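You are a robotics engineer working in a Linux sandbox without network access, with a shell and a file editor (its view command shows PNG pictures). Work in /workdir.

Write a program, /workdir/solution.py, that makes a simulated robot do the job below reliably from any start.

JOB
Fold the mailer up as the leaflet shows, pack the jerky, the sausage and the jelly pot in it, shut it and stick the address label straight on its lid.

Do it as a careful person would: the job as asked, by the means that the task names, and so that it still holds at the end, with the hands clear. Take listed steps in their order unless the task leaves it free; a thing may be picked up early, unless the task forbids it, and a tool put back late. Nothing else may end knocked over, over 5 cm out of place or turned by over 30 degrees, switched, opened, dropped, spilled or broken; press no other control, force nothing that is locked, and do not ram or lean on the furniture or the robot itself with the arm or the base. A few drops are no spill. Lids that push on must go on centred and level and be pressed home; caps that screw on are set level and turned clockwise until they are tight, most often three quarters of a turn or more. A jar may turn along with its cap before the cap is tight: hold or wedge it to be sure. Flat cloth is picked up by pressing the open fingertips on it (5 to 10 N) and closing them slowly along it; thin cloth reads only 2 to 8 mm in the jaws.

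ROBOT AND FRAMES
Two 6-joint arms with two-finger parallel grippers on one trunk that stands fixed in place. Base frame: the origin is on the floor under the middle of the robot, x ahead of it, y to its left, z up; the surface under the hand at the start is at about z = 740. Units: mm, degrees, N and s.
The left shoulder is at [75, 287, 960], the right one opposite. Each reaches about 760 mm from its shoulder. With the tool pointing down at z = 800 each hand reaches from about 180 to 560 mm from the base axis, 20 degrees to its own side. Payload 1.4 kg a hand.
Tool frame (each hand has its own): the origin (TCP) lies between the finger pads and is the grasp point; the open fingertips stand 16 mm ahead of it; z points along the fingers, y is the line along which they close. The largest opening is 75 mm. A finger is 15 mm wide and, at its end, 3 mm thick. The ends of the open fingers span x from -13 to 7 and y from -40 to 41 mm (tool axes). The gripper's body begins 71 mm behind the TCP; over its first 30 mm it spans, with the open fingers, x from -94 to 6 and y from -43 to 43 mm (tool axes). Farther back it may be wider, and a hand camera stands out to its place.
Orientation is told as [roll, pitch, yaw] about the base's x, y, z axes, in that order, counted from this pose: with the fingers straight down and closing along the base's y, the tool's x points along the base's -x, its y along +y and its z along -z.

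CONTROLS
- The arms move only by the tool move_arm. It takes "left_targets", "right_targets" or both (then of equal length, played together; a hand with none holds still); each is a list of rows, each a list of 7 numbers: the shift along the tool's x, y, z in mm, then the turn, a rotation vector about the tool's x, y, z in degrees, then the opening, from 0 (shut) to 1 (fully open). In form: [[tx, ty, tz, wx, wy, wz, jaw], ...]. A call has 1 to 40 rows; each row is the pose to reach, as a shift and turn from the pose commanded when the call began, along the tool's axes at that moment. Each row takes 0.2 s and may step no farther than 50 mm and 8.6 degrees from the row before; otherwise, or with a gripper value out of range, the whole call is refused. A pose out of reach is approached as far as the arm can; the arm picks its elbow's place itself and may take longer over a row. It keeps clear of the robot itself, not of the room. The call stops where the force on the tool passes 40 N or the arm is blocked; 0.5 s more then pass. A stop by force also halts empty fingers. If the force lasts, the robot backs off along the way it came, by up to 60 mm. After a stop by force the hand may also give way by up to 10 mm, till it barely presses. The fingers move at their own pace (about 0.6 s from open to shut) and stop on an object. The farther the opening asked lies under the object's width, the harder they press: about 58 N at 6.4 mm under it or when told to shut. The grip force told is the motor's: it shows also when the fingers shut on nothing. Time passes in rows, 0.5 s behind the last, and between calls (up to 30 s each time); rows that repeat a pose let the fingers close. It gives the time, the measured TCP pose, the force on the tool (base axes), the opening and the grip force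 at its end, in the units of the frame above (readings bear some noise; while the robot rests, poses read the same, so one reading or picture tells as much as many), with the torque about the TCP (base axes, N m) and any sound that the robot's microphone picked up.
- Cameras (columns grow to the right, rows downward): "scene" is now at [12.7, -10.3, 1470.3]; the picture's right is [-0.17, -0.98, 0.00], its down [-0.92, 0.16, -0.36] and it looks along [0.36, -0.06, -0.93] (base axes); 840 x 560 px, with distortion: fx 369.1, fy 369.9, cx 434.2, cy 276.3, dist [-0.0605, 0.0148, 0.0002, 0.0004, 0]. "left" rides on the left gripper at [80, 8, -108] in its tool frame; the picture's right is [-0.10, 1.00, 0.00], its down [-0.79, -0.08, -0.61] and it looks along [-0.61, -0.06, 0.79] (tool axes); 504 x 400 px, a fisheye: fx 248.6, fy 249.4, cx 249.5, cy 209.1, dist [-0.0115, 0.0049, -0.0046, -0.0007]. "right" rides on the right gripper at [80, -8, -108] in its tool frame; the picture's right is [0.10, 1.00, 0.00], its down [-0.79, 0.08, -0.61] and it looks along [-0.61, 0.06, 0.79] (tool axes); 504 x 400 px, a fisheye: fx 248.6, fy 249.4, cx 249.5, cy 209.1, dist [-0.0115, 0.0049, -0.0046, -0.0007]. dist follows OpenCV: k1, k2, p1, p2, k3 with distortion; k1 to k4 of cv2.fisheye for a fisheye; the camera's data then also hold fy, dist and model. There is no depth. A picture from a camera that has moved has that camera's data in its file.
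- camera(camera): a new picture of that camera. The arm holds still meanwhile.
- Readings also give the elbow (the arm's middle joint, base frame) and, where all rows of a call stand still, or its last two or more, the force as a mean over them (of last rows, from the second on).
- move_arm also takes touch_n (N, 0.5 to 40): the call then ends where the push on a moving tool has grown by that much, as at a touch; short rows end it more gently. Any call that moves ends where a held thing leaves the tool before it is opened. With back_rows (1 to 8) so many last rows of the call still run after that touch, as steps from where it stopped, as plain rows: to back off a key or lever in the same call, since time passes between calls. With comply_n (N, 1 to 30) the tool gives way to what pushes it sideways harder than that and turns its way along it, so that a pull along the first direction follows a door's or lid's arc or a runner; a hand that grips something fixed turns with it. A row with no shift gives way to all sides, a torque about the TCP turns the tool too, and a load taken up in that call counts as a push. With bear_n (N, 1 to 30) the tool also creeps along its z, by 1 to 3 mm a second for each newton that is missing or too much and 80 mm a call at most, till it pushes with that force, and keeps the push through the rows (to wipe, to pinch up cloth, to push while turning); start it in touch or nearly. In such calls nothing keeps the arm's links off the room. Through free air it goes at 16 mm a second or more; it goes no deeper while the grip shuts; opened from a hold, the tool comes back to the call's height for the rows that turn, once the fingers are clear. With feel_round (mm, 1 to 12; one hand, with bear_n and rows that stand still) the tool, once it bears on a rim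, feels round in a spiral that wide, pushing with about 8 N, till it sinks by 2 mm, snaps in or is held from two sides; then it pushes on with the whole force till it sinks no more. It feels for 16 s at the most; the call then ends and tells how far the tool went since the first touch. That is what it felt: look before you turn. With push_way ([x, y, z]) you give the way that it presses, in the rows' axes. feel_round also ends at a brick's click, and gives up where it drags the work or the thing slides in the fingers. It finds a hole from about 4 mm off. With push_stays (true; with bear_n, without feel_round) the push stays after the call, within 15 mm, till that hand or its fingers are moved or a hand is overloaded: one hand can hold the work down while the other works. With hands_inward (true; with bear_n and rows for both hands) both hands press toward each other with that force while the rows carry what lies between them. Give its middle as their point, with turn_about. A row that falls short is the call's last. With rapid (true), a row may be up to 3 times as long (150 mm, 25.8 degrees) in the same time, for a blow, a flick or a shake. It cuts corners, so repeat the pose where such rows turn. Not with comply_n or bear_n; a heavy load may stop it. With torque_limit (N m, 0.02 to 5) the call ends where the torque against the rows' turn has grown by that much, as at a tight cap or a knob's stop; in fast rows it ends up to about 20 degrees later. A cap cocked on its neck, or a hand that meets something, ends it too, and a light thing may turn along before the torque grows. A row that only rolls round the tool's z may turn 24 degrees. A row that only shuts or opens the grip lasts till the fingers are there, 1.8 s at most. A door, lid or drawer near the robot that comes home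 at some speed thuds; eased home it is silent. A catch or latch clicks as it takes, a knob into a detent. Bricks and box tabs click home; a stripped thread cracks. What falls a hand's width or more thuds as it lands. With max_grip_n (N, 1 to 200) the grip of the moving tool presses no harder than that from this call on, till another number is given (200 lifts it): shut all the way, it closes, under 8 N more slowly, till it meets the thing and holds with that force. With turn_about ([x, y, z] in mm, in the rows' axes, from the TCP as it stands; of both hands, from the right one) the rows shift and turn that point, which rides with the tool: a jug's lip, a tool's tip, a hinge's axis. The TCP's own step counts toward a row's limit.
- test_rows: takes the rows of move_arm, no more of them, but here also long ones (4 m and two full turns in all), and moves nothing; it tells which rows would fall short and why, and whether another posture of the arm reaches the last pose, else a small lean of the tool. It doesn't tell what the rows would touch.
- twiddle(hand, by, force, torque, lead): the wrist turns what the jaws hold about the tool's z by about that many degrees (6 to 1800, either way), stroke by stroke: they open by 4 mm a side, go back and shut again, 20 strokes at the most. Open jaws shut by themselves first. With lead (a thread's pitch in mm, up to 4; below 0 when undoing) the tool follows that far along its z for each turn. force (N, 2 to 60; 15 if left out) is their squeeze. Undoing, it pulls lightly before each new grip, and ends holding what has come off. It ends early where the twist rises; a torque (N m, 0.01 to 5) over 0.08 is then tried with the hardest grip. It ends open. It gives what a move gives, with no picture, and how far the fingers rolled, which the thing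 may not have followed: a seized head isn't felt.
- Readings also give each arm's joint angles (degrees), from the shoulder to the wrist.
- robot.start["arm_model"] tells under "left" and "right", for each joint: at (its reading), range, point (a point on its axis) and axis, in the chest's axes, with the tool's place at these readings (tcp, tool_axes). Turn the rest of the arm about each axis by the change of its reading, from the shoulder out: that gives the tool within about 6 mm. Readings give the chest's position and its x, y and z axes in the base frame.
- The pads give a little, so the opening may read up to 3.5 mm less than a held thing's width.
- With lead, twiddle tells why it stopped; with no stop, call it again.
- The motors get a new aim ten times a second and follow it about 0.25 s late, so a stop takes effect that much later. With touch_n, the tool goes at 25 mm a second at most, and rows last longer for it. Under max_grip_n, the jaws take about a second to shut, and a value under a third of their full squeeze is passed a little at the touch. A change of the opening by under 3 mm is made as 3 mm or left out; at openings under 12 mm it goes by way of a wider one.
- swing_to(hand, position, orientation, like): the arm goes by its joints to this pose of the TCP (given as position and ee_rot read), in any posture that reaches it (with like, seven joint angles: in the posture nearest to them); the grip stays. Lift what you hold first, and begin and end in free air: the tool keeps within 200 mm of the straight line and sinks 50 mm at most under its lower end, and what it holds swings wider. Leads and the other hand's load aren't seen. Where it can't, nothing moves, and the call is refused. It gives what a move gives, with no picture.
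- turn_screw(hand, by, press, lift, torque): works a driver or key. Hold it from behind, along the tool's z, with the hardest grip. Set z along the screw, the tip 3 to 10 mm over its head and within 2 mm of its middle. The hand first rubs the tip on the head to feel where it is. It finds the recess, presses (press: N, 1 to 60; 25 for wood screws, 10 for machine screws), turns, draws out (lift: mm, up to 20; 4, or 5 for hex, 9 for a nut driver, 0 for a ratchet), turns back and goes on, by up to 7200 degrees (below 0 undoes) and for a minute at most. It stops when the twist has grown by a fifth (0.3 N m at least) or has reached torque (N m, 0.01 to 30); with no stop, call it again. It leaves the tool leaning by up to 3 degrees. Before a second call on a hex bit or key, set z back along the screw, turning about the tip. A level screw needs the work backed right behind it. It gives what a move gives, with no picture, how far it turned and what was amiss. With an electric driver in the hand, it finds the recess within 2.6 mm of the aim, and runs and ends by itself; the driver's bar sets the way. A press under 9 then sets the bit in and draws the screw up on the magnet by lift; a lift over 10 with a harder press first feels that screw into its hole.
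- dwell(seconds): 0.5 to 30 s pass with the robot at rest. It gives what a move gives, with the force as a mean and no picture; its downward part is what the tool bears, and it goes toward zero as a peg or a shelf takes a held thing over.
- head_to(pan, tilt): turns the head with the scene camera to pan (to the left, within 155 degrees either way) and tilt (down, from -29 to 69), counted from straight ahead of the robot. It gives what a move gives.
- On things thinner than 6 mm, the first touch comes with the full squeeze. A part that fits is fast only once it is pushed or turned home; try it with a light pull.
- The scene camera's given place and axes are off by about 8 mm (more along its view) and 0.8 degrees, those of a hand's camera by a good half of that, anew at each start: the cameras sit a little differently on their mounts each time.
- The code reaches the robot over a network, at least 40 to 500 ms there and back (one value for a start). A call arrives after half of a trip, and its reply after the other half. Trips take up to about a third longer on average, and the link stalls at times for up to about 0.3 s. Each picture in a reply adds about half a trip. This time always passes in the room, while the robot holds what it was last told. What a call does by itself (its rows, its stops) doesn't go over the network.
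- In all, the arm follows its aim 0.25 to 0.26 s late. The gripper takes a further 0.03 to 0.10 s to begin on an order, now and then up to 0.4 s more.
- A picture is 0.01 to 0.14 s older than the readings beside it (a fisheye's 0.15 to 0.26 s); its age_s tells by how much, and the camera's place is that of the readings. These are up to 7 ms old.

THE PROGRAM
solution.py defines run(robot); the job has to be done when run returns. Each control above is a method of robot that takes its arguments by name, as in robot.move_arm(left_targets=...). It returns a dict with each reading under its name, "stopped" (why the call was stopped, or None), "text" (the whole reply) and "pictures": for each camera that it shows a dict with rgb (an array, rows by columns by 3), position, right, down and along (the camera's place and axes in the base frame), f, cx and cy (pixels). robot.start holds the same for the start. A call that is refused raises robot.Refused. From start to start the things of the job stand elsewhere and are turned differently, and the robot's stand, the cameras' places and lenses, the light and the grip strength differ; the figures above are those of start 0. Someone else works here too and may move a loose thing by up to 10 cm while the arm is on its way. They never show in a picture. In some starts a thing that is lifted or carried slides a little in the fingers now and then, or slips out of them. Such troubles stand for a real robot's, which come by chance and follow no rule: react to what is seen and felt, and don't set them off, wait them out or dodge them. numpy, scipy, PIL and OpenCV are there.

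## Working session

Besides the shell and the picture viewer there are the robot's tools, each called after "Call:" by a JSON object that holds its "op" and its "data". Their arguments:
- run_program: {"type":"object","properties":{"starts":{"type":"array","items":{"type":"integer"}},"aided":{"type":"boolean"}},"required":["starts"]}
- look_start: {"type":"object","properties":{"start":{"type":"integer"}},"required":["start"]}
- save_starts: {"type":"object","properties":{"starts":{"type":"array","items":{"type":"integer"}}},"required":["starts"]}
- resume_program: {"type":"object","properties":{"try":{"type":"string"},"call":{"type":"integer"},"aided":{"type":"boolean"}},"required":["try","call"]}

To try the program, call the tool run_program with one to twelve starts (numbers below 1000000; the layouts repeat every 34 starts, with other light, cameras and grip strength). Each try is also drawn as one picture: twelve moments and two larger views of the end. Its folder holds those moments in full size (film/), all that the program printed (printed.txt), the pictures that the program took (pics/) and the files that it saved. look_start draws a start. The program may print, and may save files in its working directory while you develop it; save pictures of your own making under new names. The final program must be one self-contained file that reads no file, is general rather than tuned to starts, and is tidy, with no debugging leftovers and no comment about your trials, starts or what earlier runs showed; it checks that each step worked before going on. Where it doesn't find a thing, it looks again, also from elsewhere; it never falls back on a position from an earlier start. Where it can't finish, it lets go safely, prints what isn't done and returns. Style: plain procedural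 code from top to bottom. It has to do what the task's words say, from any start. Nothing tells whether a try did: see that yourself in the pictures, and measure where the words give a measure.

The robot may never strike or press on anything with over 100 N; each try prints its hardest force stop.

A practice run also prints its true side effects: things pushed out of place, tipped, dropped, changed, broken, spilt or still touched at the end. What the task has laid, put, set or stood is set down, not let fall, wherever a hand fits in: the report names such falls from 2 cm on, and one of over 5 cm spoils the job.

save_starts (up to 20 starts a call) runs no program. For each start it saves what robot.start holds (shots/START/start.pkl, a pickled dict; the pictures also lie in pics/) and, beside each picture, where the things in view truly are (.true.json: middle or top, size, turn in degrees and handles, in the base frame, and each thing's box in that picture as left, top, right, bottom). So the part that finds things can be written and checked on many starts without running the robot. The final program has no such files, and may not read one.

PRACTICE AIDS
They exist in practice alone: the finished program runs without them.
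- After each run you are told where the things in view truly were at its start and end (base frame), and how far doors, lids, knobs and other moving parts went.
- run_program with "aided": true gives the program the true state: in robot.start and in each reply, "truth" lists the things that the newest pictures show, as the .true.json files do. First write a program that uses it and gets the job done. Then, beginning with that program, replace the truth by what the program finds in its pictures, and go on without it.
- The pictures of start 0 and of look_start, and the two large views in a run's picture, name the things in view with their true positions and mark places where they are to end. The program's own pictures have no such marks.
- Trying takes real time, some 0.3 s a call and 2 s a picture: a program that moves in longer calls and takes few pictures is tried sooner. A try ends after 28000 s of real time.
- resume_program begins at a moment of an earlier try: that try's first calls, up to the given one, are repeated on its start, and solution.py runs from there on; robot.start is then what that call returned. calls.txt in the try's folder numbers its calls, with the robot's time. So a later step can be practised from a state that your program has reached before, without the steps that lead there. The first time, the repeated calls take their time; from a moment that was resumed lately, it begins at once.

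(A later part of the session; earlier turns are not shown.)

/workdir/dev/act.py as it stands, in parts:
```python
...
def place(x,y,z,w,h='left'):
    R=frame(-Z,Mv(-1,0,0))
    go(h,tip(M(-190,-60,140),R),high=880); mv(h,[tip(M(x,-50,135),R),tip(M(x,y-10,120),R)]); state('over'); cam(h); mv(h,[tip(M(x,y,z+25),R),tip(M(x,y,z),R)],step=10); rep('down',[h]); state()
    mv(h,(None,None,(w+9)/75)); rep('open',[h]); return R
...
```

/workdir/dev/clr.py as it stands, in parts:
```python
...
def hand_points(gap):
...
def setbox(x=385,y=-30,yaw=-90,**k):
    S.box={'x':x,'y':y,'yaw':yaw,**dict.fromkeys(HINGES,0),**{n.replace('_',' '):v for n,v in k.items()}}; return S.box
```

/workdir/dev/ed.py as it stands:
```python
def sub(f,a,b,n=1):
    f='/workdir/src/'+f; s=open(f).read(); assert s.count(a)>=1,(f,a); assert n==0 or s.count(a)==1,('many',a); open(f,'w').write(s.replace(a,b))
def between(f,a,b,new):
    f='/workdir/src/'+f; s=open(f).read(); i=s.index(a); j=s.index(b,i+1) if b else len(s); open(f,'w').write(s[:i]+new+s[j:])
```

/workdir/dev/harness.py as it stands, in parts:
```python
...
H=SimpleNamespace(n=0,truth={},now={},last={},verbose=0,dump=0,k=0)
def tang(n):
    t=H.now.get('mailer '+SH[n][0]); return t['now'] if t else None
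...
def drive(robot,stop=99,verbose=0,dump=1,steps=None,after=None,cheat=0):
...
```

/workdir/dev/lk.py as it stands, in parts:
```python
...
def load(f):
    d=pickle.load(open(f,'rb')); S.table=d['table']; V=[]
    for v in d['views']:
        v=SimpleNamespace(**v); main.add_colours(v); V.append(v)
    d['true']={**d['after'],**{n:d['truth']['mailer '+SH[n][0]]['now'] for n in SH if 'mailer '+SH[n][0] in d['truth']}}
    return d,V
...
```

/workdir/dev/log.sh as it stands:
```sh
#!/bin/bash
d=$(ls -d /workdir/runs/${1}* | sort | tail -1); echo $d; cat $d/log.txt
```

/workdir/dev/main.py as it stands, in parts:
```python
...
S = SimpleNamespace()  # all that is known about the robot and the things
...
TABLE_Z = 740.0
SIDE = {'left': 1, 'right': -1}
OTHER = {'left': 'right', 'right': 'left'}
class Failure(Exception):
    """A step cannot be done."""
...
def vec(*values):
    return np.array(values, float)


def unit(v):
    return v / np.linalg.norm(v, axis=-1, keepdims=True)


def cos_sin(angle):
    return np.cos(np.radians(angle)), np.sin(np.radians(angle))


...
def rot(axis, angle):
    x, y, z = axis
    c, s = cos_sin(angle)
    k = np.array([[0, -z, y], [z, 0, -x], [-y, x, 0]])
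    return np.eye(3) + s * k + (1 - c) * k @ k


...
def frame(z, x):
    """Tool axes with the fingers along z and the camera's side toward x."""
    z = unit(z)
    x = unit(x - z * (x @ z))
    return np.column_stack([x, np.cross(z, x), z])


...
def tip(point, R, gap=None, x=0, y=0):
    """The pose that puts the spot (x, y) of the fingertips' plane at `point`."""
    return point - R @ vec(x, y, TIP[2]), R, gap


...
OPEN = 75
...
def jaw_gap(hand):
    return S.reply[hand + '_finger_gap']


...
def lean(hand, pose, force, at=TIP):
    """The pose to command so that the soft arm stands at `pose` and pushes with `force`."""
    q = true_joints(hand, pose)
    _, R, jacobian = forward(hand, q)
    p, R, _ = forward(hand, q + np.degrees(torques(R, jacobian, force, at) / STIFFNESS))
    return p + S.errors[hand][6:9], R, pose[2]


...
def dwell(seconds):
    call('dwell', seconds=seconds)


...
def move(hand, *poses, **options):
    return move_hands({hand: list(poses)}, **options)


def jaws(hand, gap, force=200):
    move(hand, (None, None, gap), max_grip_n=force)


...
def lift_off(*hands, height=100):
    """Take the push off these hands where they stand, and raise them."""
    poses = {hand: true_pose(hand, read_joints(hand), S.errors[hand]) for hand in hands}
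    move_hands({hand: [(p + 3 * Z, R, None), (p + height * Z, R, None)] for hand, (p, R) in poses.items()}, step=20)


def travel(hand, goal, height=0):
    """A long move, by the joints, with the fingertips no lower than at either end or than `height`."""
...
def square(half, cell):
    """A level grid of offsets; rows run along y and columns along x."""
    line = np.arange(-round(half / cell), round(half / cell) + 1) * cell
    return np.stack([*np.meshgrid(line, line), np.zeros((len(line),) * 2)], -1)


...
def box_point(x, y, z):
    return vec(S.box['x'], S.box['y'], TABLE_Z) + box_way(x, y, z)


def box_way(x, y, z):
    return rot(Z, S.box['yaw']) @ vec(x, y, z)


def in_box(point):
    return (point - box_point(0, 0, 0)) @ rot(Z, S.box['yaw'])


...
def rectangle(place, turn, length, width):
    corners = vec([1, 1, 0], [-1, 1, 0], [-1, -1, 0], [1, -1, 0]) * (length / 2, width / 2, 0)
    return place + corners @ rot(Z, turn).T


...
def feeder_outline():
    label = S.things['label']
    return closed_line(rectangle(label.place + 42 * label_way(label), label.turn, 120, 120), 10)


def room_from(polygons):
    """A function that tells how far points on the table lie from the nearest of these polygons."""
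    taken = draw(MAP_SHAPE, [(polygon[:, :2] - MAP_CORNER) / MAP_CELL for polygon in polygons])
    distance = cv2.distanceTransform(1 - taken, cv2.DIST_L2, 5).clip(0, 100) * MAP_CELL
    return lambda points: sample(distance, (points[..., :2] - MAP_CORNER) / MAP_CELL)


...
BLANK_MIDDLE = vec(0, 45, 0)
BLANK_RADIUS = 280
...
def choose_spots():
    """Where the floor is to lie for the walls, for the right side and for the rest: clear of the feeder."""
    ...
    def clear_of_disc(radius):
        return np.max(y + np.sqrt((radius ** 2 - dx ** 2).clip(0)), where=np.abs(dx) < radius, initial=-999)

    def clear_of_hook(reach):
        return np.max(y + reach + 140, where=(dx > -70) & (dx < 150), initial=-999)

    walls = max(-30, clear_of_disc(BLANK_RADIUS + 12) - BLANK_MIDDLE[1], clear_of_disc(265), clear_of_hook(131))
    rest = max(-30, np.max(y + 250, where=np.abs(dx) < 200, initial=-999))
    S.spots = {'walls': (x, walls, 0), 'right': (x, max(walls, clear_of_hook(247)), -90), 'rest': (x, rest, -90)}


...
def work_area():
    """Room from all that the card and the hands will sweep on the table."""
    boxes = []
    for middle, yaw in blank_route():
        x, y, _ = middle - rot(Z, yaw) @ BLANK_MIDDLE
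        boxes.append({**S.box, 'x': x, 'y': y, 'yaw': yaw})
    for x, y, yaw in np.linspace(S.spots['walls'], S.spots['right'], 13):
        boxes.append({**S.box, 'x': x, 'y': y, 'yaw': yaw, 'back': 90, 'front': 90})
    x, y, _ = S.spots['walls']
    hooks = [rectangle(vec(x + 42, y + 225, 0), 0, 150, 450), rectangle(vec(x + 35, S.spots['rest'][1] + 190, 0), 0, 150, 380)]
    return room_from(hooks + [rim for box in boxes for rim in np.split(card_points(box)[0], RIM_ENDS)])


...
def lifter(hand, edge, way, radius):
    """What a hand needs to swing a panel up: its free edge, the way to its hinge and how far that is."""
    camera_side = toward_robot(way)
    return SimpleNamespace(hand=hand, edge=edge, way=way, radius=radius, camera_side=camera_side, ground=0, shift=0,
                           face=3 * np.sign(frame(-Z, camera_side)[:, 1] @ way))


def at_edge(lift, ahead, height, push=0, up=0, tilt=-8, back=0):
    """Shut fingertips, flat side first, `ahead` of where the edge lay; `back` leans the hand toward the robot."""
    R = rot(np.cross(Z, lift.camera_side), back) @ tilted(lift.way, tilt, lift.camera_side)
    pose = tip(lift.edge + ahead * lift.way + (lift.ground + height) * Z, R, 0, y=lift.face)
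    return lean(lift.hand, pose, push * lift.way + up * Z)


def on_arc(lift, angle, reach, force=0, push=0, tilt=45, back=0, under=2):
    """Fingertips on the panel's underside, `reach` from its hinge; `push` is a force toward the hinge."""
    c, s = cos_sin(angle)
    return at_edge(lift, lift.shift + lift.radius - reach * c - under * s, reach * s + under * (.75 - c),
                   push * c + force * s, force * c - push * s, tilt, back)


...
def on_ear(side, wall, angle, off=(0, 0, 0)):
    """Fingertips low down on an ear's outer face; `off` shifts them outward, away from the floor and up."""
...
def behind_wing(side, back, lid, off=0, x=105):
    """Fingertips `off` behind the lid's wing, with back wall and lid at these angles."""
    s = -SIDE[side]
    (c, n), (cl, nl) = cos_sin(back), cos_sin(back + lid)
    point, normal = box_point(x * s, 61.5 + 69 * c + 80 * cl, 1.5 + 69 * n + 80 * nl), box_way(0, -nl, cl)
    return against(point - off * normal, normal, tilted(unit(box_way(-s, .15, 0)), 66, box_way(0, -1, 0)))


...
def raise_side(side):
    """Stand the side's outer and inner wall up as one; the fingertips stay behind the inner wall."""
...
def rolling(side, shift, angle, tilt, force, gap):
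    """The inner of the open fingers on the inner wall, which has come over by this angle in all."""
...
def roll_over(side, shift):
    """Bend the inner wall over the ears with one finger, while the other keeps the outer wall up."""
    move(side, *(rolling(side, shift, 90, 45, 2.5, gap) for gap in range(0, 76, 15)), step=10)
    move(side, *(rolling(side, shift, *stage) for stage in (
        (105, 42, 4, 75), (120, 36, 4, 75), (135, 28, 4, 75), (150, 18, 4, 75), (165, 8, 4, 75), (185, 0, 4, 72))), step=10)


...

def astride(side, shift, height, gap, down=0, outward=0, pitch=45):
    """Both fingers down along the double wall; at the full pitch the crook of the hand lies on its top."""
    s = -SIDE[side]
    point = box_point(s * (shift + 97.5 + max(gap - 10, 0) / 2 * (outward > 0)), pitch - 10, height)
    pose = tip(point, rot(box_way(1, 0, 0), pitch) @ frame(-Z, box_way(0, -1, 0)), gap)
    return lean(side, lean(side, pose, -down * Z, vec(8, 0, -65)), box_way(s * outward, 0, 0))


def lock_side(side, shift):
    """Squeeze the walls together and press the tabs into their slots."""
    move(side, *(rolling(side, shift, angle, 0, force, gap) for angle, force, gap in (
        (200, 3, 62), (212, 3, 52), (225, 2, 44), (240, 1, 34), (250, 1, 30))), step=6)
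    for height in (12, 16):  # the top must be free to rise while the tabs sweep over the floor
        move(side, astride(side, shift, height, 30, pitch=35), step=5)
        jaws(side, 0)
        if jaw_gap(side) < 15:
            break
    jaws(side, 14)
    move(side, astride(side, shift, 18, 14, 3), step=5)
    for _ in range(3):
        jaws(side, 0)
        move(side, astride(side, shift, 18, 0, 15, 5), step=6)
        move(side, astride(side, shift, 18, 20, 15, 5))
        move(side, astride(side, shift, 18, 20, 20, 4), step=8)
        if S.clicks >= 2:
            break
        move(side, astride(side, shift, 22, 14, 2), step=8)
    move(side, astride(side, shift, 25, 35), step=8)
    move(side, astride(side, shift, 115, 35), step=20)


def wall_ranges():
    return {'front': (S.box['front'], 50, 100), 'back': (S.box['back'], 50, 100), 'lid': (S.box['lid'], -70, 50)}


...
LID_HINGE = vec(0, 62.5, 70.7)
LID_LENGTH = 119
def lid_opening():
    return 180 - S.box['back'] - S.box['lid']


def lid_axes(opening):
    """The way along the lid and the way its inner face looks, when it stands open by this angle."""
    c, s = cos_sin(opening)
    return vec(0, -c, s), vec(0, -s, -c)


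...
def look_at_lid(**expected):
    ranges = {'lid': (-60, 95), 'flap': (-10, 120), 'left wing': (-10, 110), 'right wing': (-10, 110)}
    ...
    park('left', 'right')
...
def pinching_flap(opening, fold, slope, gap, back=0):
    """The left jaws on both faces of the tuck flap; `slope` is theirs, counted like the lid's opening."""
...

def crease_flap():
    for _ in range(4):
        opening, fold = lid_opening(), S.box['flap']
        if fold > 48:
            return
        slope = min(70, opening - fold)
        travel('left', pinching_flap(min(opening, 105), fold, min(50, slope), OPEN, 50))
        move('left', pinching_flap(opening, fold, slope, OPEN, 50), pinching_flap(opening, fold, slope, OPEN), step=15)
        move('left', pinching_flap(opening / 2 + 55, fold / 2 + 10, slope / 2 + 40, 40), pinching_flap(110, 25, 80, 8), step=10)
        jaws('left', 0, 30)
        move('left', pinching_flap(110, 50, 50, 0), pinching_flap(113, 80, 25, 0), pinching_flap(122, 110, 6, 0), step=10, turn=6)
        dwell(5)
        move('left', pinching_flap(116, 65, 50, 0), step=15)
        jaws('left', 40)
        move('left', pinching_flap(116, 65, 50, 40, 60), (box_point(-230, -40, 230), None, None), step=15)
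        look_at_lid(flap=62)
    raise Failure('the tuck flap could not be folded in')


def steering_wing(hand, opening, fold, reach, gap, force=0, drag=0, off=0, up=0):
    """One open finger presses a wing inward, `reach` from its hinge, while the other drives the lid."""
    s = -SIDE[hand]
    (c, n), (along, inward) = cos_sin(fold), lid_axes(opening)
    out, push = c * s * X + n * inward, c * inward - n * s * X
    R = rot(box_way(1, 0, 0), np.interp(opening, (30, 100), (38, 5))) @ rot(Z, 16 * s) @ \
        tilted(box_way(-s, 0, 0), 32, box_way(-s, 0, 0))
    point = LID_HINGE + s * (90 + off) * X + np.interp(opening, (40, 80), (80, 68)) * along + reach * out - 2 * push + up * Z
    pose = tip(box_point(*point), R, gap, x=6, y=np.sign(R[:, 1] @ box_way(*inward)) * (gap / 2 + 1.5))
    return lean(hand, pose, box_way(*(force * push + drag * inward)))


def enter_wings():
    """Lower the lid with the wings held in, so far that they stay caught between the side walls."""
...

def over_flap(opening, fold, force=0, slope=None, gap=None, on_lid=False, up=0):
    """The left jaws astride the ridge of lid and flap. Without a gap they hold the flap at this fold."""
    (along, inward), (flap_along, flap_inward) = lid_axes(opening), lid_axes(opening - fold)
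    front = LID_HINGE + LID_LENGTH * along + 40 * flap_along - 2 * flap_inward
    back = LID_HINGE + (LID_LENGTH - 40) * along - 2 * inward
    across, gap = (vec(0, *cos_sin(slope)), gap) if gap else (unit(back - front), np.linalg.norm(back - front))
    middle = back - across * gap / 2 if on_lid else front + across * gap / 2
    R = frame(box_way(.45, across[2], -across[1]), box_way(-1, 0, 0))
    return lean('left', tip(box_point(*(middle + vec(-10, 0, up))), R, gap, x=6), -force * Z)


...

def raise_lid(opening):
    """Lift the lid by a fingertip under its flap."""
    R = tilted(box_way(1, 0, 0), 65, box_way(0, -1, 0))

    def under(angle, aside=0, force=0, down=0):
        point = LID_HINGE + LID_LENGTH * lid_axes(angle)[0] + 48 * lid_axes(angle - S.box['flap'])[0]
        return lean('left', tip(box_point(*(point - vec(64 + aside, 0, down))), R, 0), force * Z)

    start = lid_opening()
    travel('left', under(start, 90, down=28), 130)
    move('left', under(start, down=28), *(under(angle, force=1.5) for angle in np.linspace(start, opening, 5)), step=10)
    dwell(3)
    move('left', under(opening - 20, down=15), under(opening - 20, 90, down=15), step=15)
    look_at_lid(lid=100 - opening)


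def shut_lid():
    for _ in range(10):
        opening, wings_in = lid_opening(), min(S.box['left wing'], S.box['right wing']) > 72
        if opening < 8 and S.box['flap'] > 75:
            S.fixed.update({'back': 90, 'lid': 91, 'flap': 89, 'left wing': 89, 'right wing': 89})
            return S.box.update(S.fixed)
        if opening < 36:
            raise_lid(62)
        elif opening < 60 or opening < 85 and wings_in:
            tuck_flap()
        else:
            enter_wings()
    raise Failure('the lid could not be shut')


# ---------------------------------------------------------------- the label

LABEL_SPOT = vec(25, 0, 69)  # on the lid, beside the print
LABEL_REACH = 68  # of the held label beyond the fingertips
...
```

```bash
cd /workdir/dev; sed -n '/== 5/,$p' ../runs/099_start17/log.txt | grep -v "hook:\|creep_to" | cut -c1-170 | awk '!/fold_ear:/ || /STOP|reach|M[0-9]/ || (NR%3==0)' | head -90
```

```text
== 5 turning call 256 t462 real 735
  259 carry_to:1358 M388,-31,1 y-3 t0 F=90 r[-36 -63 38]g2
  260 carry_to:1359 M385,-28,1 y-68 t0 B=70 lid=-34 r[-75  6 38]g2
  261 carry_to:1360 F=87 r[-75  6 38]g45
  269 LOOK look_at_wall:1277 d0.000 2.6s err -1.7,-2.4,0.4 F=92/87 B=69/70 lbe=-13/-14
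  272 carry_to:1358 M383,-29,1 y-68 t0 F=89 r[ -1 -63 38]g2
  273 carry_to:1359 M388,-31,1 y-90 t0 r[-22 -55 39]g2
  274 carry_to:1360 F=87 r[-23 -56 39]g45
  282 LOOK look_at_wall:1277 d0.000 2.5s err -1.7,-1.5,0.6 F=88/87
== 6 folding in the right ears call 282 t521 real 808
  291 fold_ear:1400 F=90 rfe=2 r[143 -64 13]g0
  294 fold_ear:1400 rfe=58 r[128 -24 17]g0
  297 fold_ear:1400 rfe=100 r[ 94 -16 16]g0
  300 fold_ear:1400 F=84 rfe=149 r[ 60 -35 16]g0
  306 fold_ear:1399 addre597,-256,75 y-125 t1 r[148 120 53]g0
  310 fold_ear:1400 B=76 rbe=13 addre577,-241,40 y-118 t108 r[145 61  7]g0
  326 LOOK fold_ears:1539 d0.000 1.2s err 1.2,0.2,2.5 F=83/84 B=59/72 rfe=89/90 rbe=24/49
  345 LOOK fold_ears:1539 d0.000 1.1s err 1.7,0.2,2.8 B=19/72 lid=-27/-33 lbe=-4/-14 rfe=86/90 rbe=70/49
  361 LOOK fold_ears:1539 d0.000 1.3s err 1.6,0.1,2.8 B=20/72 lid=-27/-33 lbe=-4/-14 rfe=87/90 rbe=92/49
  363 right_back_w:1419  r[178 197 64]g0 STOP stopped in row 7 (right hand): the force on the tool passed its limit at 40 N (the readings are from afte
  365 right_back_w:1420  r[169 224 79]g0 right hand out of reach, approached as far as the arm can:row 7 (row 7: the arm is stretched; short by 5.0 mm and 1.0 degrees)
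  367 right_back_w:1420  r[155 222 78]g0 STOP stopped in row 4 (right hand): the force on the tool passed its limit at 40 N (the readings are from afte
  369 right_back_w:1420  r[145 228 99]g0 right hand out of reach, approached as far as the arm can:row 2 (row 2: joint 3 at its end (1 is at the shoulder); short by 14.0 
  384 LOOK right_walls:1527 d0.060 4.8s err 3.7,-0.5,2.3 F=90/84 B=85/72 lid=1/-33 lbe=-4/-14 rbe=97/49
== 7 locking the right side call 384 t711 real 1190
  411 LOOK raise_side:1448 d0.067 4.4s err 2.8,0.6,2.4 B=85/72 lid=1/-33 lbe=-4/-14 rbe=97/49 ro=85/-0 ri=5/0
  416 lock_side:1501  r[92 8 12]g9 STOP stopped in row 1 (left hand): the force on the tool passed its limit at 40 N (the readings are from after
  422 lock_side:1509  r[98 24 15]g19 heard:click, click
  435 LOOK fold_side:1556 d0.016 0.8s err 1.2,6.4,3.9 F=89/84 B=80/72 lid=-84/-33 lbe=-4/-14 rfe=85/90 rbe=85/49 ro=90/-0 rt=90/0 ri=90/0
== 8 folding in the left ears call 435 t806 real 1382
  448 LOOK look_at_wall:1277 d0.024 1.4s err -2.4,24.3,-0.4 F=88/84 B=88/72 lid=-89/-33 lbe=-26/-14 rbe=90/49 ro=90/-0 rt=90/0 ri=90/0
  492 LOOK fold_ears:1539 d0.136 3.3s err -0.4,21.1,-2.8 F=88/84 B=88/72 lid=10/-33 lfe=84/-12 lbe=-18/-14 rbe=90/49 ro=90/-0 rt=90/0 ri=90/0
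  514 LOOK fold_ears:1539 d0.055 3.2s err -2.1,21.2,-2.0 F=88/84 B=88/72 lid=-3/-33 lfe=83/-12 lbe=-20/-14 rbe=90/49 ro=90/-0 rt=90/0 ri=90/0
  536 LOOK fold_ears:1539 d0.055 3.6s err -2.2,21.1,-2.0 F=88/84 B=88/72 lid=-4/-33 lfe=83/-12 lbe=-20/-14 rbe=90/49 ro=90/-0 rt=90/0 ri=90/0
  558 LOOK fold_ears:1539 d0.018 1.0s err -2.1,21.1,-2.0 F=88/84 B=88/72 lid=-85/-33 lfe=83/-12 lbe=-21/-14 rbe=90/49 ro=90/-0 rt=90/0 ri=90/0
FAILURE the left ears could not be folded in
```

```bash
cd /workdir/dev; cat > t41.py <<'E'
from clr import *
import pickle
def low(poses,h):
    out=[]
    for p,R,g in poses:
        W=p+hand_points(g or 0)@R.T; W=W[W[:,2]<TABLE_Z+h]; out.append(in_box(W))
    return np.vstack(out)
def prof(P,s):
    return ' '.join(f"{y}:{(s*P[m,0]).max():.0f}" for y in range(-160,340,40) for m in [(P[:,1]>=y)&(P[:,1]<y+40)] if m.any())
for side,h in (('right',88),('left',48)):
    s=-SIDE[side]; setbox(385,0,-90,front=84,back=68,lid=-33)
    print(side)
    for wall in('front','back'):
        for start in(-45,):
            off=(55,8,4) if wall=='back' else (0,0,0)
            P=[on_ear(side,wall,start,off),on_ear(side,wall,start)]+[on_ear(side,wall,a) for a in range(-30,153,15)]+[on_ear(side,wall,55,(45,0,10))]
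            print(' ear',wall,prof(low(P,h),s))
    P=[behind_wing(side,62,-35,30,180),behind_wing(side,62,-35,30)]+[behind_wing(side,*a) for a in np.linspace((62,-35),(92,12),7)]
    print(' backwall',prof(low(P,h),s))
    lift=lifter(side,box_point(246*s,-8,0),box_way(-s,0,0),145)
    P=[at_edge(lift,-18,0)]+[on_arc(lift,a,145,tilt=t,under=0) for a,t in((1,0),(3,20),(6,40),(8,45),(20,45))]+[on_arc(lift,30,138,tilt=50),on_arc(lift,45,125,tilt=50)]
    print(' hook',prof(low(P,h),s))
L=pickle.load(open('layouts.pkl','rb'))
for k in range(34):
    vars(S).update(L[k]); choose_spots(); o=feeder_outline(); print(k,S.things['label'].place[:2],[round(S.spots[n][1]) for n in('walls','right','rest')],round(S.spots['walls'][0]),end=' | ' if k%2==0 else '\n')
E
python t41.py
```

```text
right
 ear front -160:292 -120:248 -80:274 -40:264 0:230 40:215 80:184
 ear back -160:150 -120:276 -80:281 -40:316 0:315 40:311 80:315 120:332 160:320 200:305
 backwall 120:310 160:315 200:319 240:322
 hook -40:372 0:372 40:372 80:372
left
 ear front -160:289 -120:226 -80:220 -40:218 0:204
 ear back -40:239 0:291 40:293 80:310 120:309 160:307 200:305
 backwall 160:285
 hook -40:361 0:361 40:361 80:361
0 [ 210. -449.] [-30, -30, -30] 385 | 1 [ 477. -474.] [-30, -20, -30] 385
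2 [ 388. -403.] [-30, 47, -30] 385 | 3 [ 361. -466.] [-30, -18, -30] 385
4 [ 386. -324.] [10, 126, -11] 385 | 5 [ 381. -388.] [-30, 60, -30] 385
6 [ 522. -374.] [-30, 66, -30] 385 | 7 [ 339. -471.] [-30, -4, -30] 385
8 [ 395. -451.] [-30, 38, -30] 385 | 9 [ 492. -268.] [65, 181, 44] 385
10 [ 252. -314.] [45, 159, 44] 385 | 11 [ 455. -350.] [-17, 99, -30] 385
12 [ 561. -358.] [-30, 24, -30] 385 | 13 [ 296. -365.] [-30, 79, -30] 385
14 [ 358. -357.] [-22, 94, -30] 385 | 15 [ 428. -378.] [-30, 71, -30] 385
16 [ 551. -471.] [-30, -25, -30] 400 | 17 [ 595. -261.] [-30, -30, 3] 385
18 [ 381. -471.] [-30, -25, -30] 385 | 19 [ 449. -499.] [-30, -16, -30] 385
20 [ 520. -409.] [-30, 39, -30] 385 | 21 [ 449. -419.] [-30, 29, -30] 385
22 [ 440. -423.] [-30, 25, -30] 385 | 23 [ 511. -356.] [-22, 94, -30] 385
24 [ 319. -485.] [-30, -30, -30] 385 | 25 [ 381. -550.] [-30, -30, -30] 385
26 [ 509. -354.] [-22, 94, -30] 385 | 27 [ 505. -354.] [-21, 95, -30] 385
28 [ 485. -461.] [-30, 0, -30] 385 | 29 [ 557. -286.] [40, 156, 32] 385
30 [ 241. -356.] [-30, 76, -30] 385 | 31 [ 421. -286.] [47, 163, 26] 395
32 [ 535. -410.] [-30, 36, -30] 385 | 33 [ 433. -346.] [-13, 103, -30] 385
```

```bash
cd /workdir/dev; sed -n '/== 3/,/== 4/p' ../runs/099_start22/log.txt | cut -c1-150 | head -30;  sed -n '/== 5/,/== 6/p' ../runs/099_start22/log.txt | cut -c1-150 | head -30; sed -n '/== 7/,/roll_over/p' ../runs/099_start22/log.txt | cut -c1-150 | head -30
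```

```text
== 3 folding up the front wall call 160 t275 real 378
  181 hook:1247 F=2 r[ 28 -131  5]g0
  198 creep_to_edg:1230 F=-0 r[ 26 -131  1]g0
  204 LOOK fold_front_w:1290 d0.000 0.4s err 1.2,5.7,0.4 F=7/1
  213 LOOK look_at_wall:1277 d0.000 0.7s err 2.2,6.1,0.4 F=1/1
  233 hook:1247 F=3 r[ 28 -132  4]g0
  234 hook:1248 F=1 r[ 26 -143  6]g0
  248 hook:1253 F=13 r[ 28 -129  15]g0
  249 hook:1254 F=19 r[ 28 -127  23]g0
  250 fold_front_w:1288 F=81 r[ 28 -71 50]g0
  253 LOOK fold_front_w:1290 d0.000 0.4s err 2.0,8.2,0.6 F=77/81
  254 overbend:1261 F=90 r[ 25 -66 58]g0
  255 overbend:1261 F=95 r[ 22 -61 58]g0
  256 overbend:1261 F=102 r[ 24 -53 58]g0
  257 overbend:1261 F=110 r[ 25 -46 56]g0
  258 overbend:1261 F=118 r[ 25 -38 53]g0
  259 overbend:1261 F=126 r[ 25 -31 48]g0
  260 overbend:1261 F=134 r[ 25 -25 43]g0
  261 overbend:1261 F=137 lfe=-4 rfe=-4 r[ 24 -23 42]g0
  262 overbend:1263 F=141 lfe=-13 rfe=-13 r[ 25 -20 39]g0
  felt [ 1.5  8.8 -7.7] [ 25. -20.  39.]
  263 overbend:1263 F=144 lfe=-19 rfe=-19 r[ 25 -18 36]g0
  felt [ 1.8 10.1 -9.9] [ 25. -18.  36.]
  264 overbend:1267 F=147 lfe=-28 rfe=-28 
  265 overbend:1268 F=88 lfe=-13 rfe=-13 r[ 26 -116  22]g0
  274 LOOK look_at_wall:1277 d0.000 1.5s err 2.3,6.5,0.5 lfe=-16/-13 rfe=-14/-13
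== 4 folding up the back wall call 274 t456 real 698
== 5 turning call 339 t572 real 917
  343 carry_to:1359 M388,-3,3 y-61 t2 B=75 r[-71 33 41]g2
  344 carry_to:1360 M388,-3,0 y-61 t0 r[-72 33 40]g45
  352 LOOK look_at_wall:1277 d0.000 2.6s err 2.9,5.0,0.4 F=93/87 B=72/74 lid=-26/-30
  356 carry_to:1359 M385,9,1 y-91 t0 F=89 r[-22 -64 40]g2
  357 carry_to:1360 F=88 r[-23 -64 40]g45
  365 LOOK look_at_wall:1277 d0.000 2.5s err 2.4,5.0,0.7 F=87/88 lid=-30/-30
  369 carry_to:1359 M385,16,1 y-91 t0 F=89 r[-10 -64 40]g2
  370 carry_to:1360 F=88 r[-12 -64 40]g45
  378 LOOK look_at_wall:1277 d0.000 2.4s err 2.2,5.2,0.4 
== 6 folding in the right ears call 378 t644 real 1005
== 7 locking the right side call 440 t757 real 1212
  461 hook:1247 ro=5 rt=4 ri=3 r[243 -6 21]g0
  462 hook:1248 ro=0 rt=1 ri=1 r[256 -8 22]g0
  484 LOOK raise_side:1448 d0.000 0.7s err 2.7,5.0,0.7 
  502 hook:1247 ro=5 rt=3 ri=3 r[243 -6 20]g0
  503 hook:1248 ro=0 rt=1 ri=1 r[256 -8 21]g0
  518 hook:1253 ro=5 rt=4 ri=4 r[242 -9 22]g0
  519 hook:1254 ro=12 rt=10 ri=10 r[232 -9 52]g0
  520 raise_side:1446 rfe=89 ro=85 rt=7 ri=6 r[103 -10 118]g0
  523 LOOK raise_side:1448 d0.004 0.8s err 2.5,6.7,0.5 rfe=85/89 ro=81/86 rt=11/6
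  524 roll_over:1469 rbe=90 ro=90 r[122  0 103]g75
```

```bash
cd /workdir/dev; cat >> t41.py <<'E'
side='left';s=-1;setbox(385,0,-90,front=88,back=88,lid=-10)
for h in(44,26):
  P=[on_ear(side,w,-45,(55,8,4) if w=='back' else (0,0,0)) for w in('front','back')]+[on_ear(side,w,a) for w in('front','back') for a in range(-45,153,15)]+[on_ear(side,w,55,(45,0,10)) for w in('front','back')]
  print(h,prof(low(P,h),s))
E
python t41.py | tail -2
cat > ../solution.py <<'E'
import sys; sys.path.insert(0,'/workdir/dev')
from harness import *
from harness import drive
import main
def t():
    side='right'; shift=raise_side(side); roll_over(side,shift); H.verbose=1; S.clicks=0
    move(side, *(rolling(side, shift, angle, 0, force, gap) for angle, force, gap in (
        (200, 3, 62), (212, 3, 52), (225, 2, 44), (240, 1, 34), (250, 1, 30))), step=6)
    lift_off('left')
    for height in (12, 16):
        move(side, astride(side, shift, height, 30, pitch=35), step=5)
        jaws(side, 0)
        if jaw_gap(side) < 15: break
    jaws(side, 14)
    move(side, astride(side, shift, 18, 14, 3), step=5)
    for force in (6,10,4,15,3):
        print('force',force)
        jaws(side,0,force); print(S.reply['right_gripper_force'])
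        for d in(8,12,16,20):
            move(side, astride(side, shift, 18, 0, d), step=6); print(d,S.reply['right_gripper_force'],tang('right top'),tang('right inner'),tang('right outer'),tang('back'))
            if S.clicks>=2: break
        if S.clicks>=2: break
        move(side, astride(side, shift, 18, 0, 3), step=8); jaws(side,14)
def run(robot): drive(robot,stop=7,after=t)
E
```

```text
44 -160:289 -120:226 -80:220 -40:242 0:301 40:298 80:309 120:308 160:293 200:292
26 -160:241 -120:155 -80:160 -40:229 0:277 40:259 80:285 120:284 160:236 200:228
```

Call:
{"op": "resume_program", "data": {"try": "099_start9", "call": 350, "aided": true}}

```text
start 9: the program ran to its end; ended at 666 s after 48 calls; force stops 0; side effects: parcel box right side is still touched; parcel box right inner is still touched; parcel box right roll is still touched; picture: runs/100_start9/film.png
truly, at the start (base frame, mm): mailer middle [517.0, 17.0, 741.0], turned 119.0 degrees; jerky middle [211.0, 412.0, 750.0], turned 91.0 degrees; mailer inside top [514.0, 15.0, 743.0], turned 119.0 degrees; sausage middle [387.0, 369.0, 758.0], turned -44.0 degrees; jelly pot middle [311.0, 542.0, 759.0], turned -69.0 degrees; address label middle [492.0, -268.0, 815.0], turned -111.0 degrees; label feeder middle [530.0, -282.0, 777.0], turned -111.0 degrees; mailer left lid wing middle [408.0, -178.0, 741.0], turned to 0.0 degrees (shut 90.0, open 0.0); mailer tuck flap middle [272.0, -122.0, 741.0], turned to -0.0 degrees (shut 90.0, open 0.0); mailer lid middle [351.0, -77.0, 741.0], turned to -0.0 degrees (shut 90.0, open 0.0); mailer left back ear middle [496.0, -139.0, 741.0], turned to 0.0 degrees (shut 90.0, open 0.0); mailer back wall middle [433.0, -31.0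, 741.0], turned to -0.0 degrees (shut 90.0, open 0.0); mailer left inner wall middle [621.0, -167.0, 741.0], turned to 0.0 degrees (shut 90.0, open 0.0); mailer left wall top middle [602.0, -134.0, 741.0], turned to 0.0 degrees (shut 90.0, open 0.0); mailer left outer wall middle [584.0, -101.0, 741.0], turned to 0.0 degrees (shut 90.0, open 0.0)
truly, at the end (base frame, mm): mailer middle [395.0, 186.0, 741.0], turned -90.0 degrees; jerky middle [262.0, 446.0, 750.0], turned 61.0 degrees; mailer inside top [399.0, 186.0, 743.0], turned -90.0 degrees; sausage middle [415.0, 596.0, 758.0], turned -28.0 degrees; jelly pot middle [311.0, 542.0, 759.0], turned -69.0 degrees; address label middle [492.0, -268.0, 815.0], turned -111.0 degrees; mailer right outer wall middle [394.0, 85.0, 776.0], turned to 89.7 degrees (shut 90.0, open 0.0); mailer right inner wall middle [394.0, 92.0, 778.0], turned to 99.6 degrees (shut 90.0, open 0.0); mailer right back ear middle [430.0, 88.0, 776.0], turned to 89.6 degrees (shut 90.0, open 0.0); mailer right wall top middle [394.0, 88.0, 811.0], turned to 80.7 degrees (shut 90.0, open 0.0); mailer right front ear middle [359.0, 89.0, 776.0], turned to 89.6 degrees (shut 90.0, open 0.0); mailer front wall middle [332.0, 186.0, 776.0], turned to 87.8 degrees (shut 90.0, open 0.0); mailer back wall middle [458.0, 185.0, 776.0], turned to 87.3 degrees (shut 90.0, open 0.0); mailer right lid wing middle [474.0, 70.0, 869.0], turned to 1.0 degrees (shut 90.0, open 0.0); mailer lid middle [475.0, 185.0, 868.0], turned to -12.3 degrees (shut 90.0, open 0.0); mailer left front ear middle [327.0, 311.0, 774.0], turned to -13.1 degrees (shut 90.0, open 0.0)
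truly, parts that move: mailer left lid wing turns from 90 (shut) to 0 (open) degrees: 0 at the start, 0 to 0.1 on the way, 0.1 at the end; mailer tuck flap turns from 90 (shut) to 0 (open) degrees: -0 at the start, -1.4 to 4.5 on the way, -1.3 at the end; mailer lid turns from 90 (shut) to 0 (open) degrees: -0 at the start, -58 to 12.1 on the way, -12.3 at the end; mailer left back ear turns from 90 (shut) to 0 (open) degrees: 0 at the start, -23.5 to 0.1 on the way, -10.3 at the end; mailer back wall turns from 90 (shut) to 0 (open) degrees: -0 at the start, -0 to 145 on the way, 87.3 at the end; mailer left inner wall turns from 90 (shut) to 0 (open) degrees: 0 at the start, 0 to 0.1 on the way, 0.1 at the end; mailer left wall top turns from 90 (shut) to 0 (open) degrees: 0 at the start, -0.1 to 0.2 on the way, 0.2 at the end; mailer left outer wall turns from 90 (shut) to 0 (open) degrees: 0 at the start, 0 to 0.1 on the way, 0 at the end
checkpoint 0.7 7 350
7@350 real 126s
```

```bash
cd /workdir/dev; ./log.sh 100 | grep -v "hook:\|creep_to" | cut -c1-170
```

```text
/workdir/runs/100_start9
  383 raise_side:1446 ro=88 rt=7 ri=6 r[ 98 -6 127]g0
  386 LOOK raise_side:1448 d0.010 0.7s err -6.3,-1.4,-1.0 B=77/83 lid=-2/-10 ro=87/88 rt=2/7 ri=9/6
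  387 roll_over:1469 rfe=90 ro=90 r[119  4 108]g75
  388 roll_over:1470 rt=82 ri=34 r[89 -6 61]g72
  389  B=86 rbe=90 rt=98 ri=63 r[92 21 25]g29
  390  lid=-12 l[-43 -20 99]g0
  391  M390,175,0 y-90 t0 r[91 25 19]g29
  392  M395,186,1 y-91 t0 B=83 rt=71 ri=109 r[89 28 20]g8
  393   r[90 28 20]g14
  394   r[90 34 27]g15
force 6
  395   r[90 36 27]g9
7.6
  396  rt=74 ri=106 r[90 36 26]g9
8 8.0 73.8 106.3 89.9 83.3
  397  rt=78 ri=102 r[90 35 25]g9
12 8.2 77.8 102.4 89.8 83.5
  398  B=87 rt=81 ri=100 r[90 34 23]g9 heard:click, click
16 8.4 80.6 99.7 89.7 87.2
```

```bash
cd /workdir/dev
python - <<'E'
from ed import *
between('4_fold.py','def astride(','def wall_ranges','''def astride(side, shift, height, gap, down=0, pitch=45):
    """Both fingers down along the double wall; at the full pitch the crook of the hand lies on its top."""
    point = box_point(-SIDE[side] * (shift + 97.5), pitch - 10, height)
    pose = tip(point, rot(box_way(1, 0, 0), pitch) @ frame(-Z, box_way(0, -1, 0)), gap)
    return lean(side, pose, -down * Z, vec(8, 0, -65))


def lock_side(side, shift):
    """Squeeze the walls together and press the tabs into their slots."""
    move(side, *(rolling(side, shift, angle, 0, force, gap) for angle, force, gap in (
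        (200, 3, 62), (212, 3, 52), (225, 2, 44), (240, 1, 34), (250, 1, 30))), step=6)
    lift_off(OTHER[side])
    for height in (12, 16):  # the top must be free to rise while the tabs sweep over the floor
        move(side, astride(side, shift, height, 30, pitch=35), step=5)
        jaws(side, 0)
        if jaw_gap(side) < 15:
            break
    jaws(side, 14)
    move(side, astride(side, shift, 18, 14, 3), step=5)
    for _ in range(3):
        jaws(side, 0, 6)  # a harder grip would keep the walls from sliding on the ears
        move(side, astride(side, shift, 18, 0, 20), step=4)
        jaws(side, 20)
        if S.clicks >= 2:
            break
        move(side, astride(side, shift, 22, 14, 2), step=8)
    move(side, astride(side, shift, 25, 35), step=8)
    move(side, astride(side, shift, 115, 35), step=20)


''')
sub('4_fold.py',"        lock_side(side, shift)\n        lift_off(OTHER[side])\n","        lock_side(side, shift)\n")
sub('3_room.py',"""    def clear_of_hook(reach):
        return np.max(y + reach + 140, where=(dx > -70) & (dx < 150), initial=-999)

    walls = max(-30, clear_of_disc(BLANK_RADIUS + 12) - BLANK_MIDDLE[1], clear_of_disc(265), clear_of_hook(131))
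    rest = max(-30, np.max(y + 250, where=np.abs(dx) < 200, initial=-999))
    S.spots = {'walls': (x, walls, 0), 'right': (x, max(walls, clear_of_hook(247)), -90), 'rest': (x, rest, -90)}
""","""    def clear_of_strip(near, far, width):
        return np.max(y + width, where=(dx > near) & (dx < far), initial=-30)

    walls = max(clear_of_strip(-70, 150, 271), clear_of_disc(BLANK_RADIUS + 12) - BLANK_MIDDLE[1], clear_of_disc(265))
    right = max(walls, clear_of_strip(-70, 150, 387), clear_of_strip(-180, 300, 345))
    S.spots = {'walls': (x, walls, 0), 'right': (x, right, -90), 'rest': (x, clear_of_strip(-200, 200, 250), -90)}
""")
sub('3_room.py',"""    hooks = [rectangle(vec(x + 42, y + 225, 0), 0, 150, 450), rectangle(vec(x + 35, S.spots['rest'][1] + 190, 0), 0, 150, 380)]
    return room_from(hooks + [""","""    rest = S.spots['rest'][1]
    hands = [rectangle(vec(x + ahead, start + width / 2, 0), 0, depth, width)
             for ahead, depth, start, width in ((42, 150, y, 450), (35, 150, rest, 380), (40, 400, rest, 310))]
    return room_from(hands + [""")
between('6_close.py','def crease_flap','def steering_wing','''def bend_flap():
    """Pinch the tuck flap, stand the lid up by it and bend it past square."""
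    opening, fold = lid_opening(), S.box['flap']
    slope = min(70, opening - fold)
    travel('left', pinching_flap(min(opening, 105), fold, min(50, slope), OPEN, 50))
    move('left', pinching_flap(opening, fold, slope, OPEN, 50), pinching_flap(opening, fold, slope, OPEN), step=15)
    if opening < 95:
        move('left', *(pinching_flap(angle, fold, angle - fold, 20) for angle in np.linspace(opening, 105, 4)), step=10)
    else:
        move('left', pinching_flap(opening / 2 + 55, fold / 2 + 10, slope / 2 + 40, 40), pinching_flap(110, 25, 80, 8), step=10)
    jaws('left', 0, 30)
    move('left', pinching_flap(110, 50, 50, 0), pinching_flap(113, 80, 25, 0), pinching_flap(122, 110, 6, 0), step=10, turn=6)
    dwell(5)
    move('left', pinching_flap(116, 65, 50, 0), step=15)
    jaws('left', 40)
    move('left', pinching_flap(116, 65, 50, 40, 60), (box_point(-230, -40, 230), None, None), step=15)
    look_at_lid(lid=-10, flap=62)


def crease_flap():
    for _ in range(4):
        bend_flap()
        if S.box['flap'] > 42:
            return
    raise Failure('the tuck flap could not be folded in')


''')
between('6_close.py','def over_flap','def raise_lid','''def over_flap(opening, fold, slope=None, gap=None, on_lid=False, push=0, down=0, up=0):
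    """The left jaws astride the ridge of lid and flap: on both, or with this slope and gap on one of them."""
    (along, inward), (flap_along, flap_inward) = lid_axes(opening), lid_axes(opening - fold)
    front = LID_HINGE + LID_LENGTH * along + 50 * flap_along - 2 * flap_inward
    back = LID_HINGE + (LID_LENGTH - 50) * along - 2 * inward
    across, gap = (vec(0, *cos_sin(slope)), gap) if gap else (unit(back - front), np.linalg.norm(back - front))
    middle = back - across * gap / 2 if on_lid else front + across * gap / 2
    R = frame(box_way(.45, across[2], -across[1]), box_way(-1, 0, 0))
    pose = tip(box_point(*(middle + vec(-10, 0, up))), R, gap, x=6)
    return lean('left', pose, box_way(*(push * flap_inward + down * inward)))


def tuck_flap():
    """Squeeze the flap in so that it clears the front wall, and press the lid home.

    It is squeezed against the lid, since a push from one side would shove the mailer along.
    """
    opening, fold = lid_opening(), S.box['flap']
    slope, low = 45 - opening, max(40, opening - 8)
    travel('left', over_flap(opening, fold - 10, slope, OPEN, up=30), 210)
    move('left', over_flap(opening, fold - 10, slope, OPEN), step=10)
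    move('left', *(over_flap(opening, bend, slope, OPEN, push=1.5) for bend in np.linspace(fold + 5, 92, 4)), step=6)
    move('left', *(over_flap(angle, bend, push=1, down=1) for angle, bend in np.linspace((opening, 96), (low, 120), 4)), step=4)
    move('left', *(over_flap(angle, 120, down=1.5) for angle in np.linspace(low, 32, 4)), over_flap(26, 113, down=2), step=5)
    move('left', over_flap(23, 100, 22, 60, True, down=3.5), over_flap(20, 100, 12, 72, True, down=3.5), step=6)
    move('left', *(over_flap(0, 90, 12, 72, True, down=force) for force in (4, 10)), step=8)
    dwell(10)
    move('left', *(over_flap(0, 90, 12, 72, True, up=height) for height in (10, 130)), step=20)
    look_at_lid(lid=90, flap=89, left_wing=89, right_wing=89)


''')
between('6_close.py','def shut_lid','# -----' if False else None,'''def shut_lid():
    for _ in range(10):
        opening = lid_opening()
        if opening < 8 and S.box['flap'] > 75:
            S.fixed.update({'back': 90, 'lid': 91, 'flap': 89, 'left wing': 89, 'right wing': 89})
            return S.box.update(S.fixed)
        if opening < 38:
            raise_lid(52)
        elif opening < 63:
            tuck_flap()
        elif opening < 85:  # a wing rests on a side wall
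            bend_flap()
        else:
            enter_wings()
    raise Failure('the lid could not be shut')


''')
E
python build.py; cat > ../solution.py <<'E'
import sys; sys.path.insert(0,'/workdir/dev')
from harness import *
from harness import drive
import main
def t():
    enter_wings(); H.verbose=1; tuck_flap()
def run(robot): drive(robot,stop=15,after=t)
E
(timeout 550 python t39.py > t39.out 2>&1 &) ; sleep 1; tail -5 ../src/6_close.py
```

```text
        else:
            enter_wings()
    raise Failure('the lid could not be shut')
```

Call:
{"op": "resume_program", "data": {"try": "099_start1", "call": 711, "aided": true}}

```text
start 1: the program ran to its end; ended at 1301 s after 30 calls; force stops 1, the hardest at 40 N; side effects: none; picture: runs/101_start1/film.png
truly, at the start (base frame, mm): mailer middle [407.0, -67.0, 741.0], turned -122.0 degrees; jerky middle [589.0, 204.0, 750.0], turned -125.0 degrees; mailer inside top [410.0, -69.0, 743.0], turned -122.0 degrees; sausage middle [308.0, 225.0, 758.0], turned 81.0 degrees; jelly pot middle [452.0, 274.0, 759.0], turned -110.0 degrees; address label middle [477.0, -474.0, 815.0], turned -83.0 degrees; mailer right front ear middle [260.0, -122.0, 741.0], turned to -0.0 degrees (shut 90.0, open 0.0); mailer right outer wall middle [335.0, -181.0, 741.0], turned to 0.0 degrees (shut 90.0, open 0.0); mailer front wall middle [326.0, -16.0, 741.0], turned to 0.0 degrees (shut 90.0, open 0.0); mailer right wall top middle [315.0, -213.0, 741.0], turned to 0.0 degrees (shut 90.0, open 0.0); mailer right inner wall middle [295.0, -245.0, 741.0], turned to 0.0 degrees (shut 90.0, open 0.0); mailer right back ear middle [421.0, -223.0, 741.0], turned to 0.0 degrees (shut 90.0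, open 0.0); mailer back wall middle [488.0, -118.0, 741.0], turned to -0.0 degrees (shut 90.0, open 0.0); mailer left front ear middle [394.0, 90.0, 741.0], turned to -0.0 degrees (shut 90.0, open 0.0); mailer left outer wall middle [479.0, 48.0, 741.0], turned to 0.0 degrees (shut 90.0, open 0.0); mailer right lid wing middle [507.0, -266.0, 741.0], turned to 0.0 degrees (shut 90.0, open 0.0)
truly, at the end (base frame, mm): mailer middle [445.0, -33.0, 741.0], turned -94.0 degrees; jelly pot middle [431.0, -37.0, 782.0], turned -103.0 degrees; address label middle [477.0, -474.0, 815.0], turned -83.0 degrees; label feeder middle [517.0, -470.0, 777.0], turned -83.0 degrees; mailer right wall top middle [439.0, -130.0, 810.0], turned to 90.6 degrees (shut 90.0, open 0.0); mailer right lid wing middle [434.0, -122.0, 814.0], turned to 88.6 degrees (shut 90.0, open 0.0); mailer right outer wall middle [439.0, -133.0, 776.0], turned to 89.6 degrees (shut 90.0, open 0.0); mailer right inner wall middle [439.0, -126.0, 776.0], turned to 88.9 degrees (shut 90.0, open 0.0); mailer left wall top middle [452.0, 65.0, 810.0], turned to 91.0 degrees (shut 90.0, open 0.0); mailer tuck flap middle [370.0, -27.0, 851.0], turned to 49.6 degrees (shut 90.0, open 0.0); mailer left lid wing middle [446.0, 58.0, 814.0], turned to 88.6 degrees (shut 90.0, open 0.0); mailer lid middle [452.0, -33.0, 837.0], turned to 62.6 degrees (shut 90.0, open 0.0); mailer left outer wall middle [452.0, 68.0, 776.0], turned to 89.6 degrees (shut 90.0, open 0.0); mailer left inner wall middle [452.0, 61.0, 776.0], turned to 88.4 degrees (shut 90.0, open 0.0); mailer front wall middle [385.0, -28.0, 776.0], turned to 91.1 degrees (shut 90.0, open 0.0)
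truly, parts that move: mailer right front ear turns from 90 (shut) to 0 (open) degrees: -0 at the start, -23.2 to 145.1 on the way, 89.5 at the end; mailer right outer wall turns from 90 (shut) to 0 (open) degrees: 0 at the start, 0 to 90.3 on the way, 89.6 at the end; mailer front wall turns from 90 (shut) to 0 (open) degrees: 0 at the start, 0 to 144.8 on the way, 91.1 at the end; mailer right wall top turns from 90 (shut) to 0 (open) degrees: 0 at the start, 0 to 94.3 on the way, 90.6 at the end; mailer right inner wall turns from 90 (shut) to 0 (open) degrees: 0 at the start, 0 to 112.3 on the way, 88.9 at the end; mailer right back ear turns from 90 (shut) to 0 (open) degrees: 0 at the start, -21 to 147.3 on the way, 89.6 at the end; mailer back wall turns from 90 (shut) to 0 (open) degrees: -0 at the start, -0 to 144 on the way, 91.1 at the end; mailer left front ear turns from 90 (shut) to 0 (open) degrees: -0 at the start, -23.2 to 134.9 on the way, 89.5 at the end
checkpoint 1.9 15 711
15@711 real 138s
```

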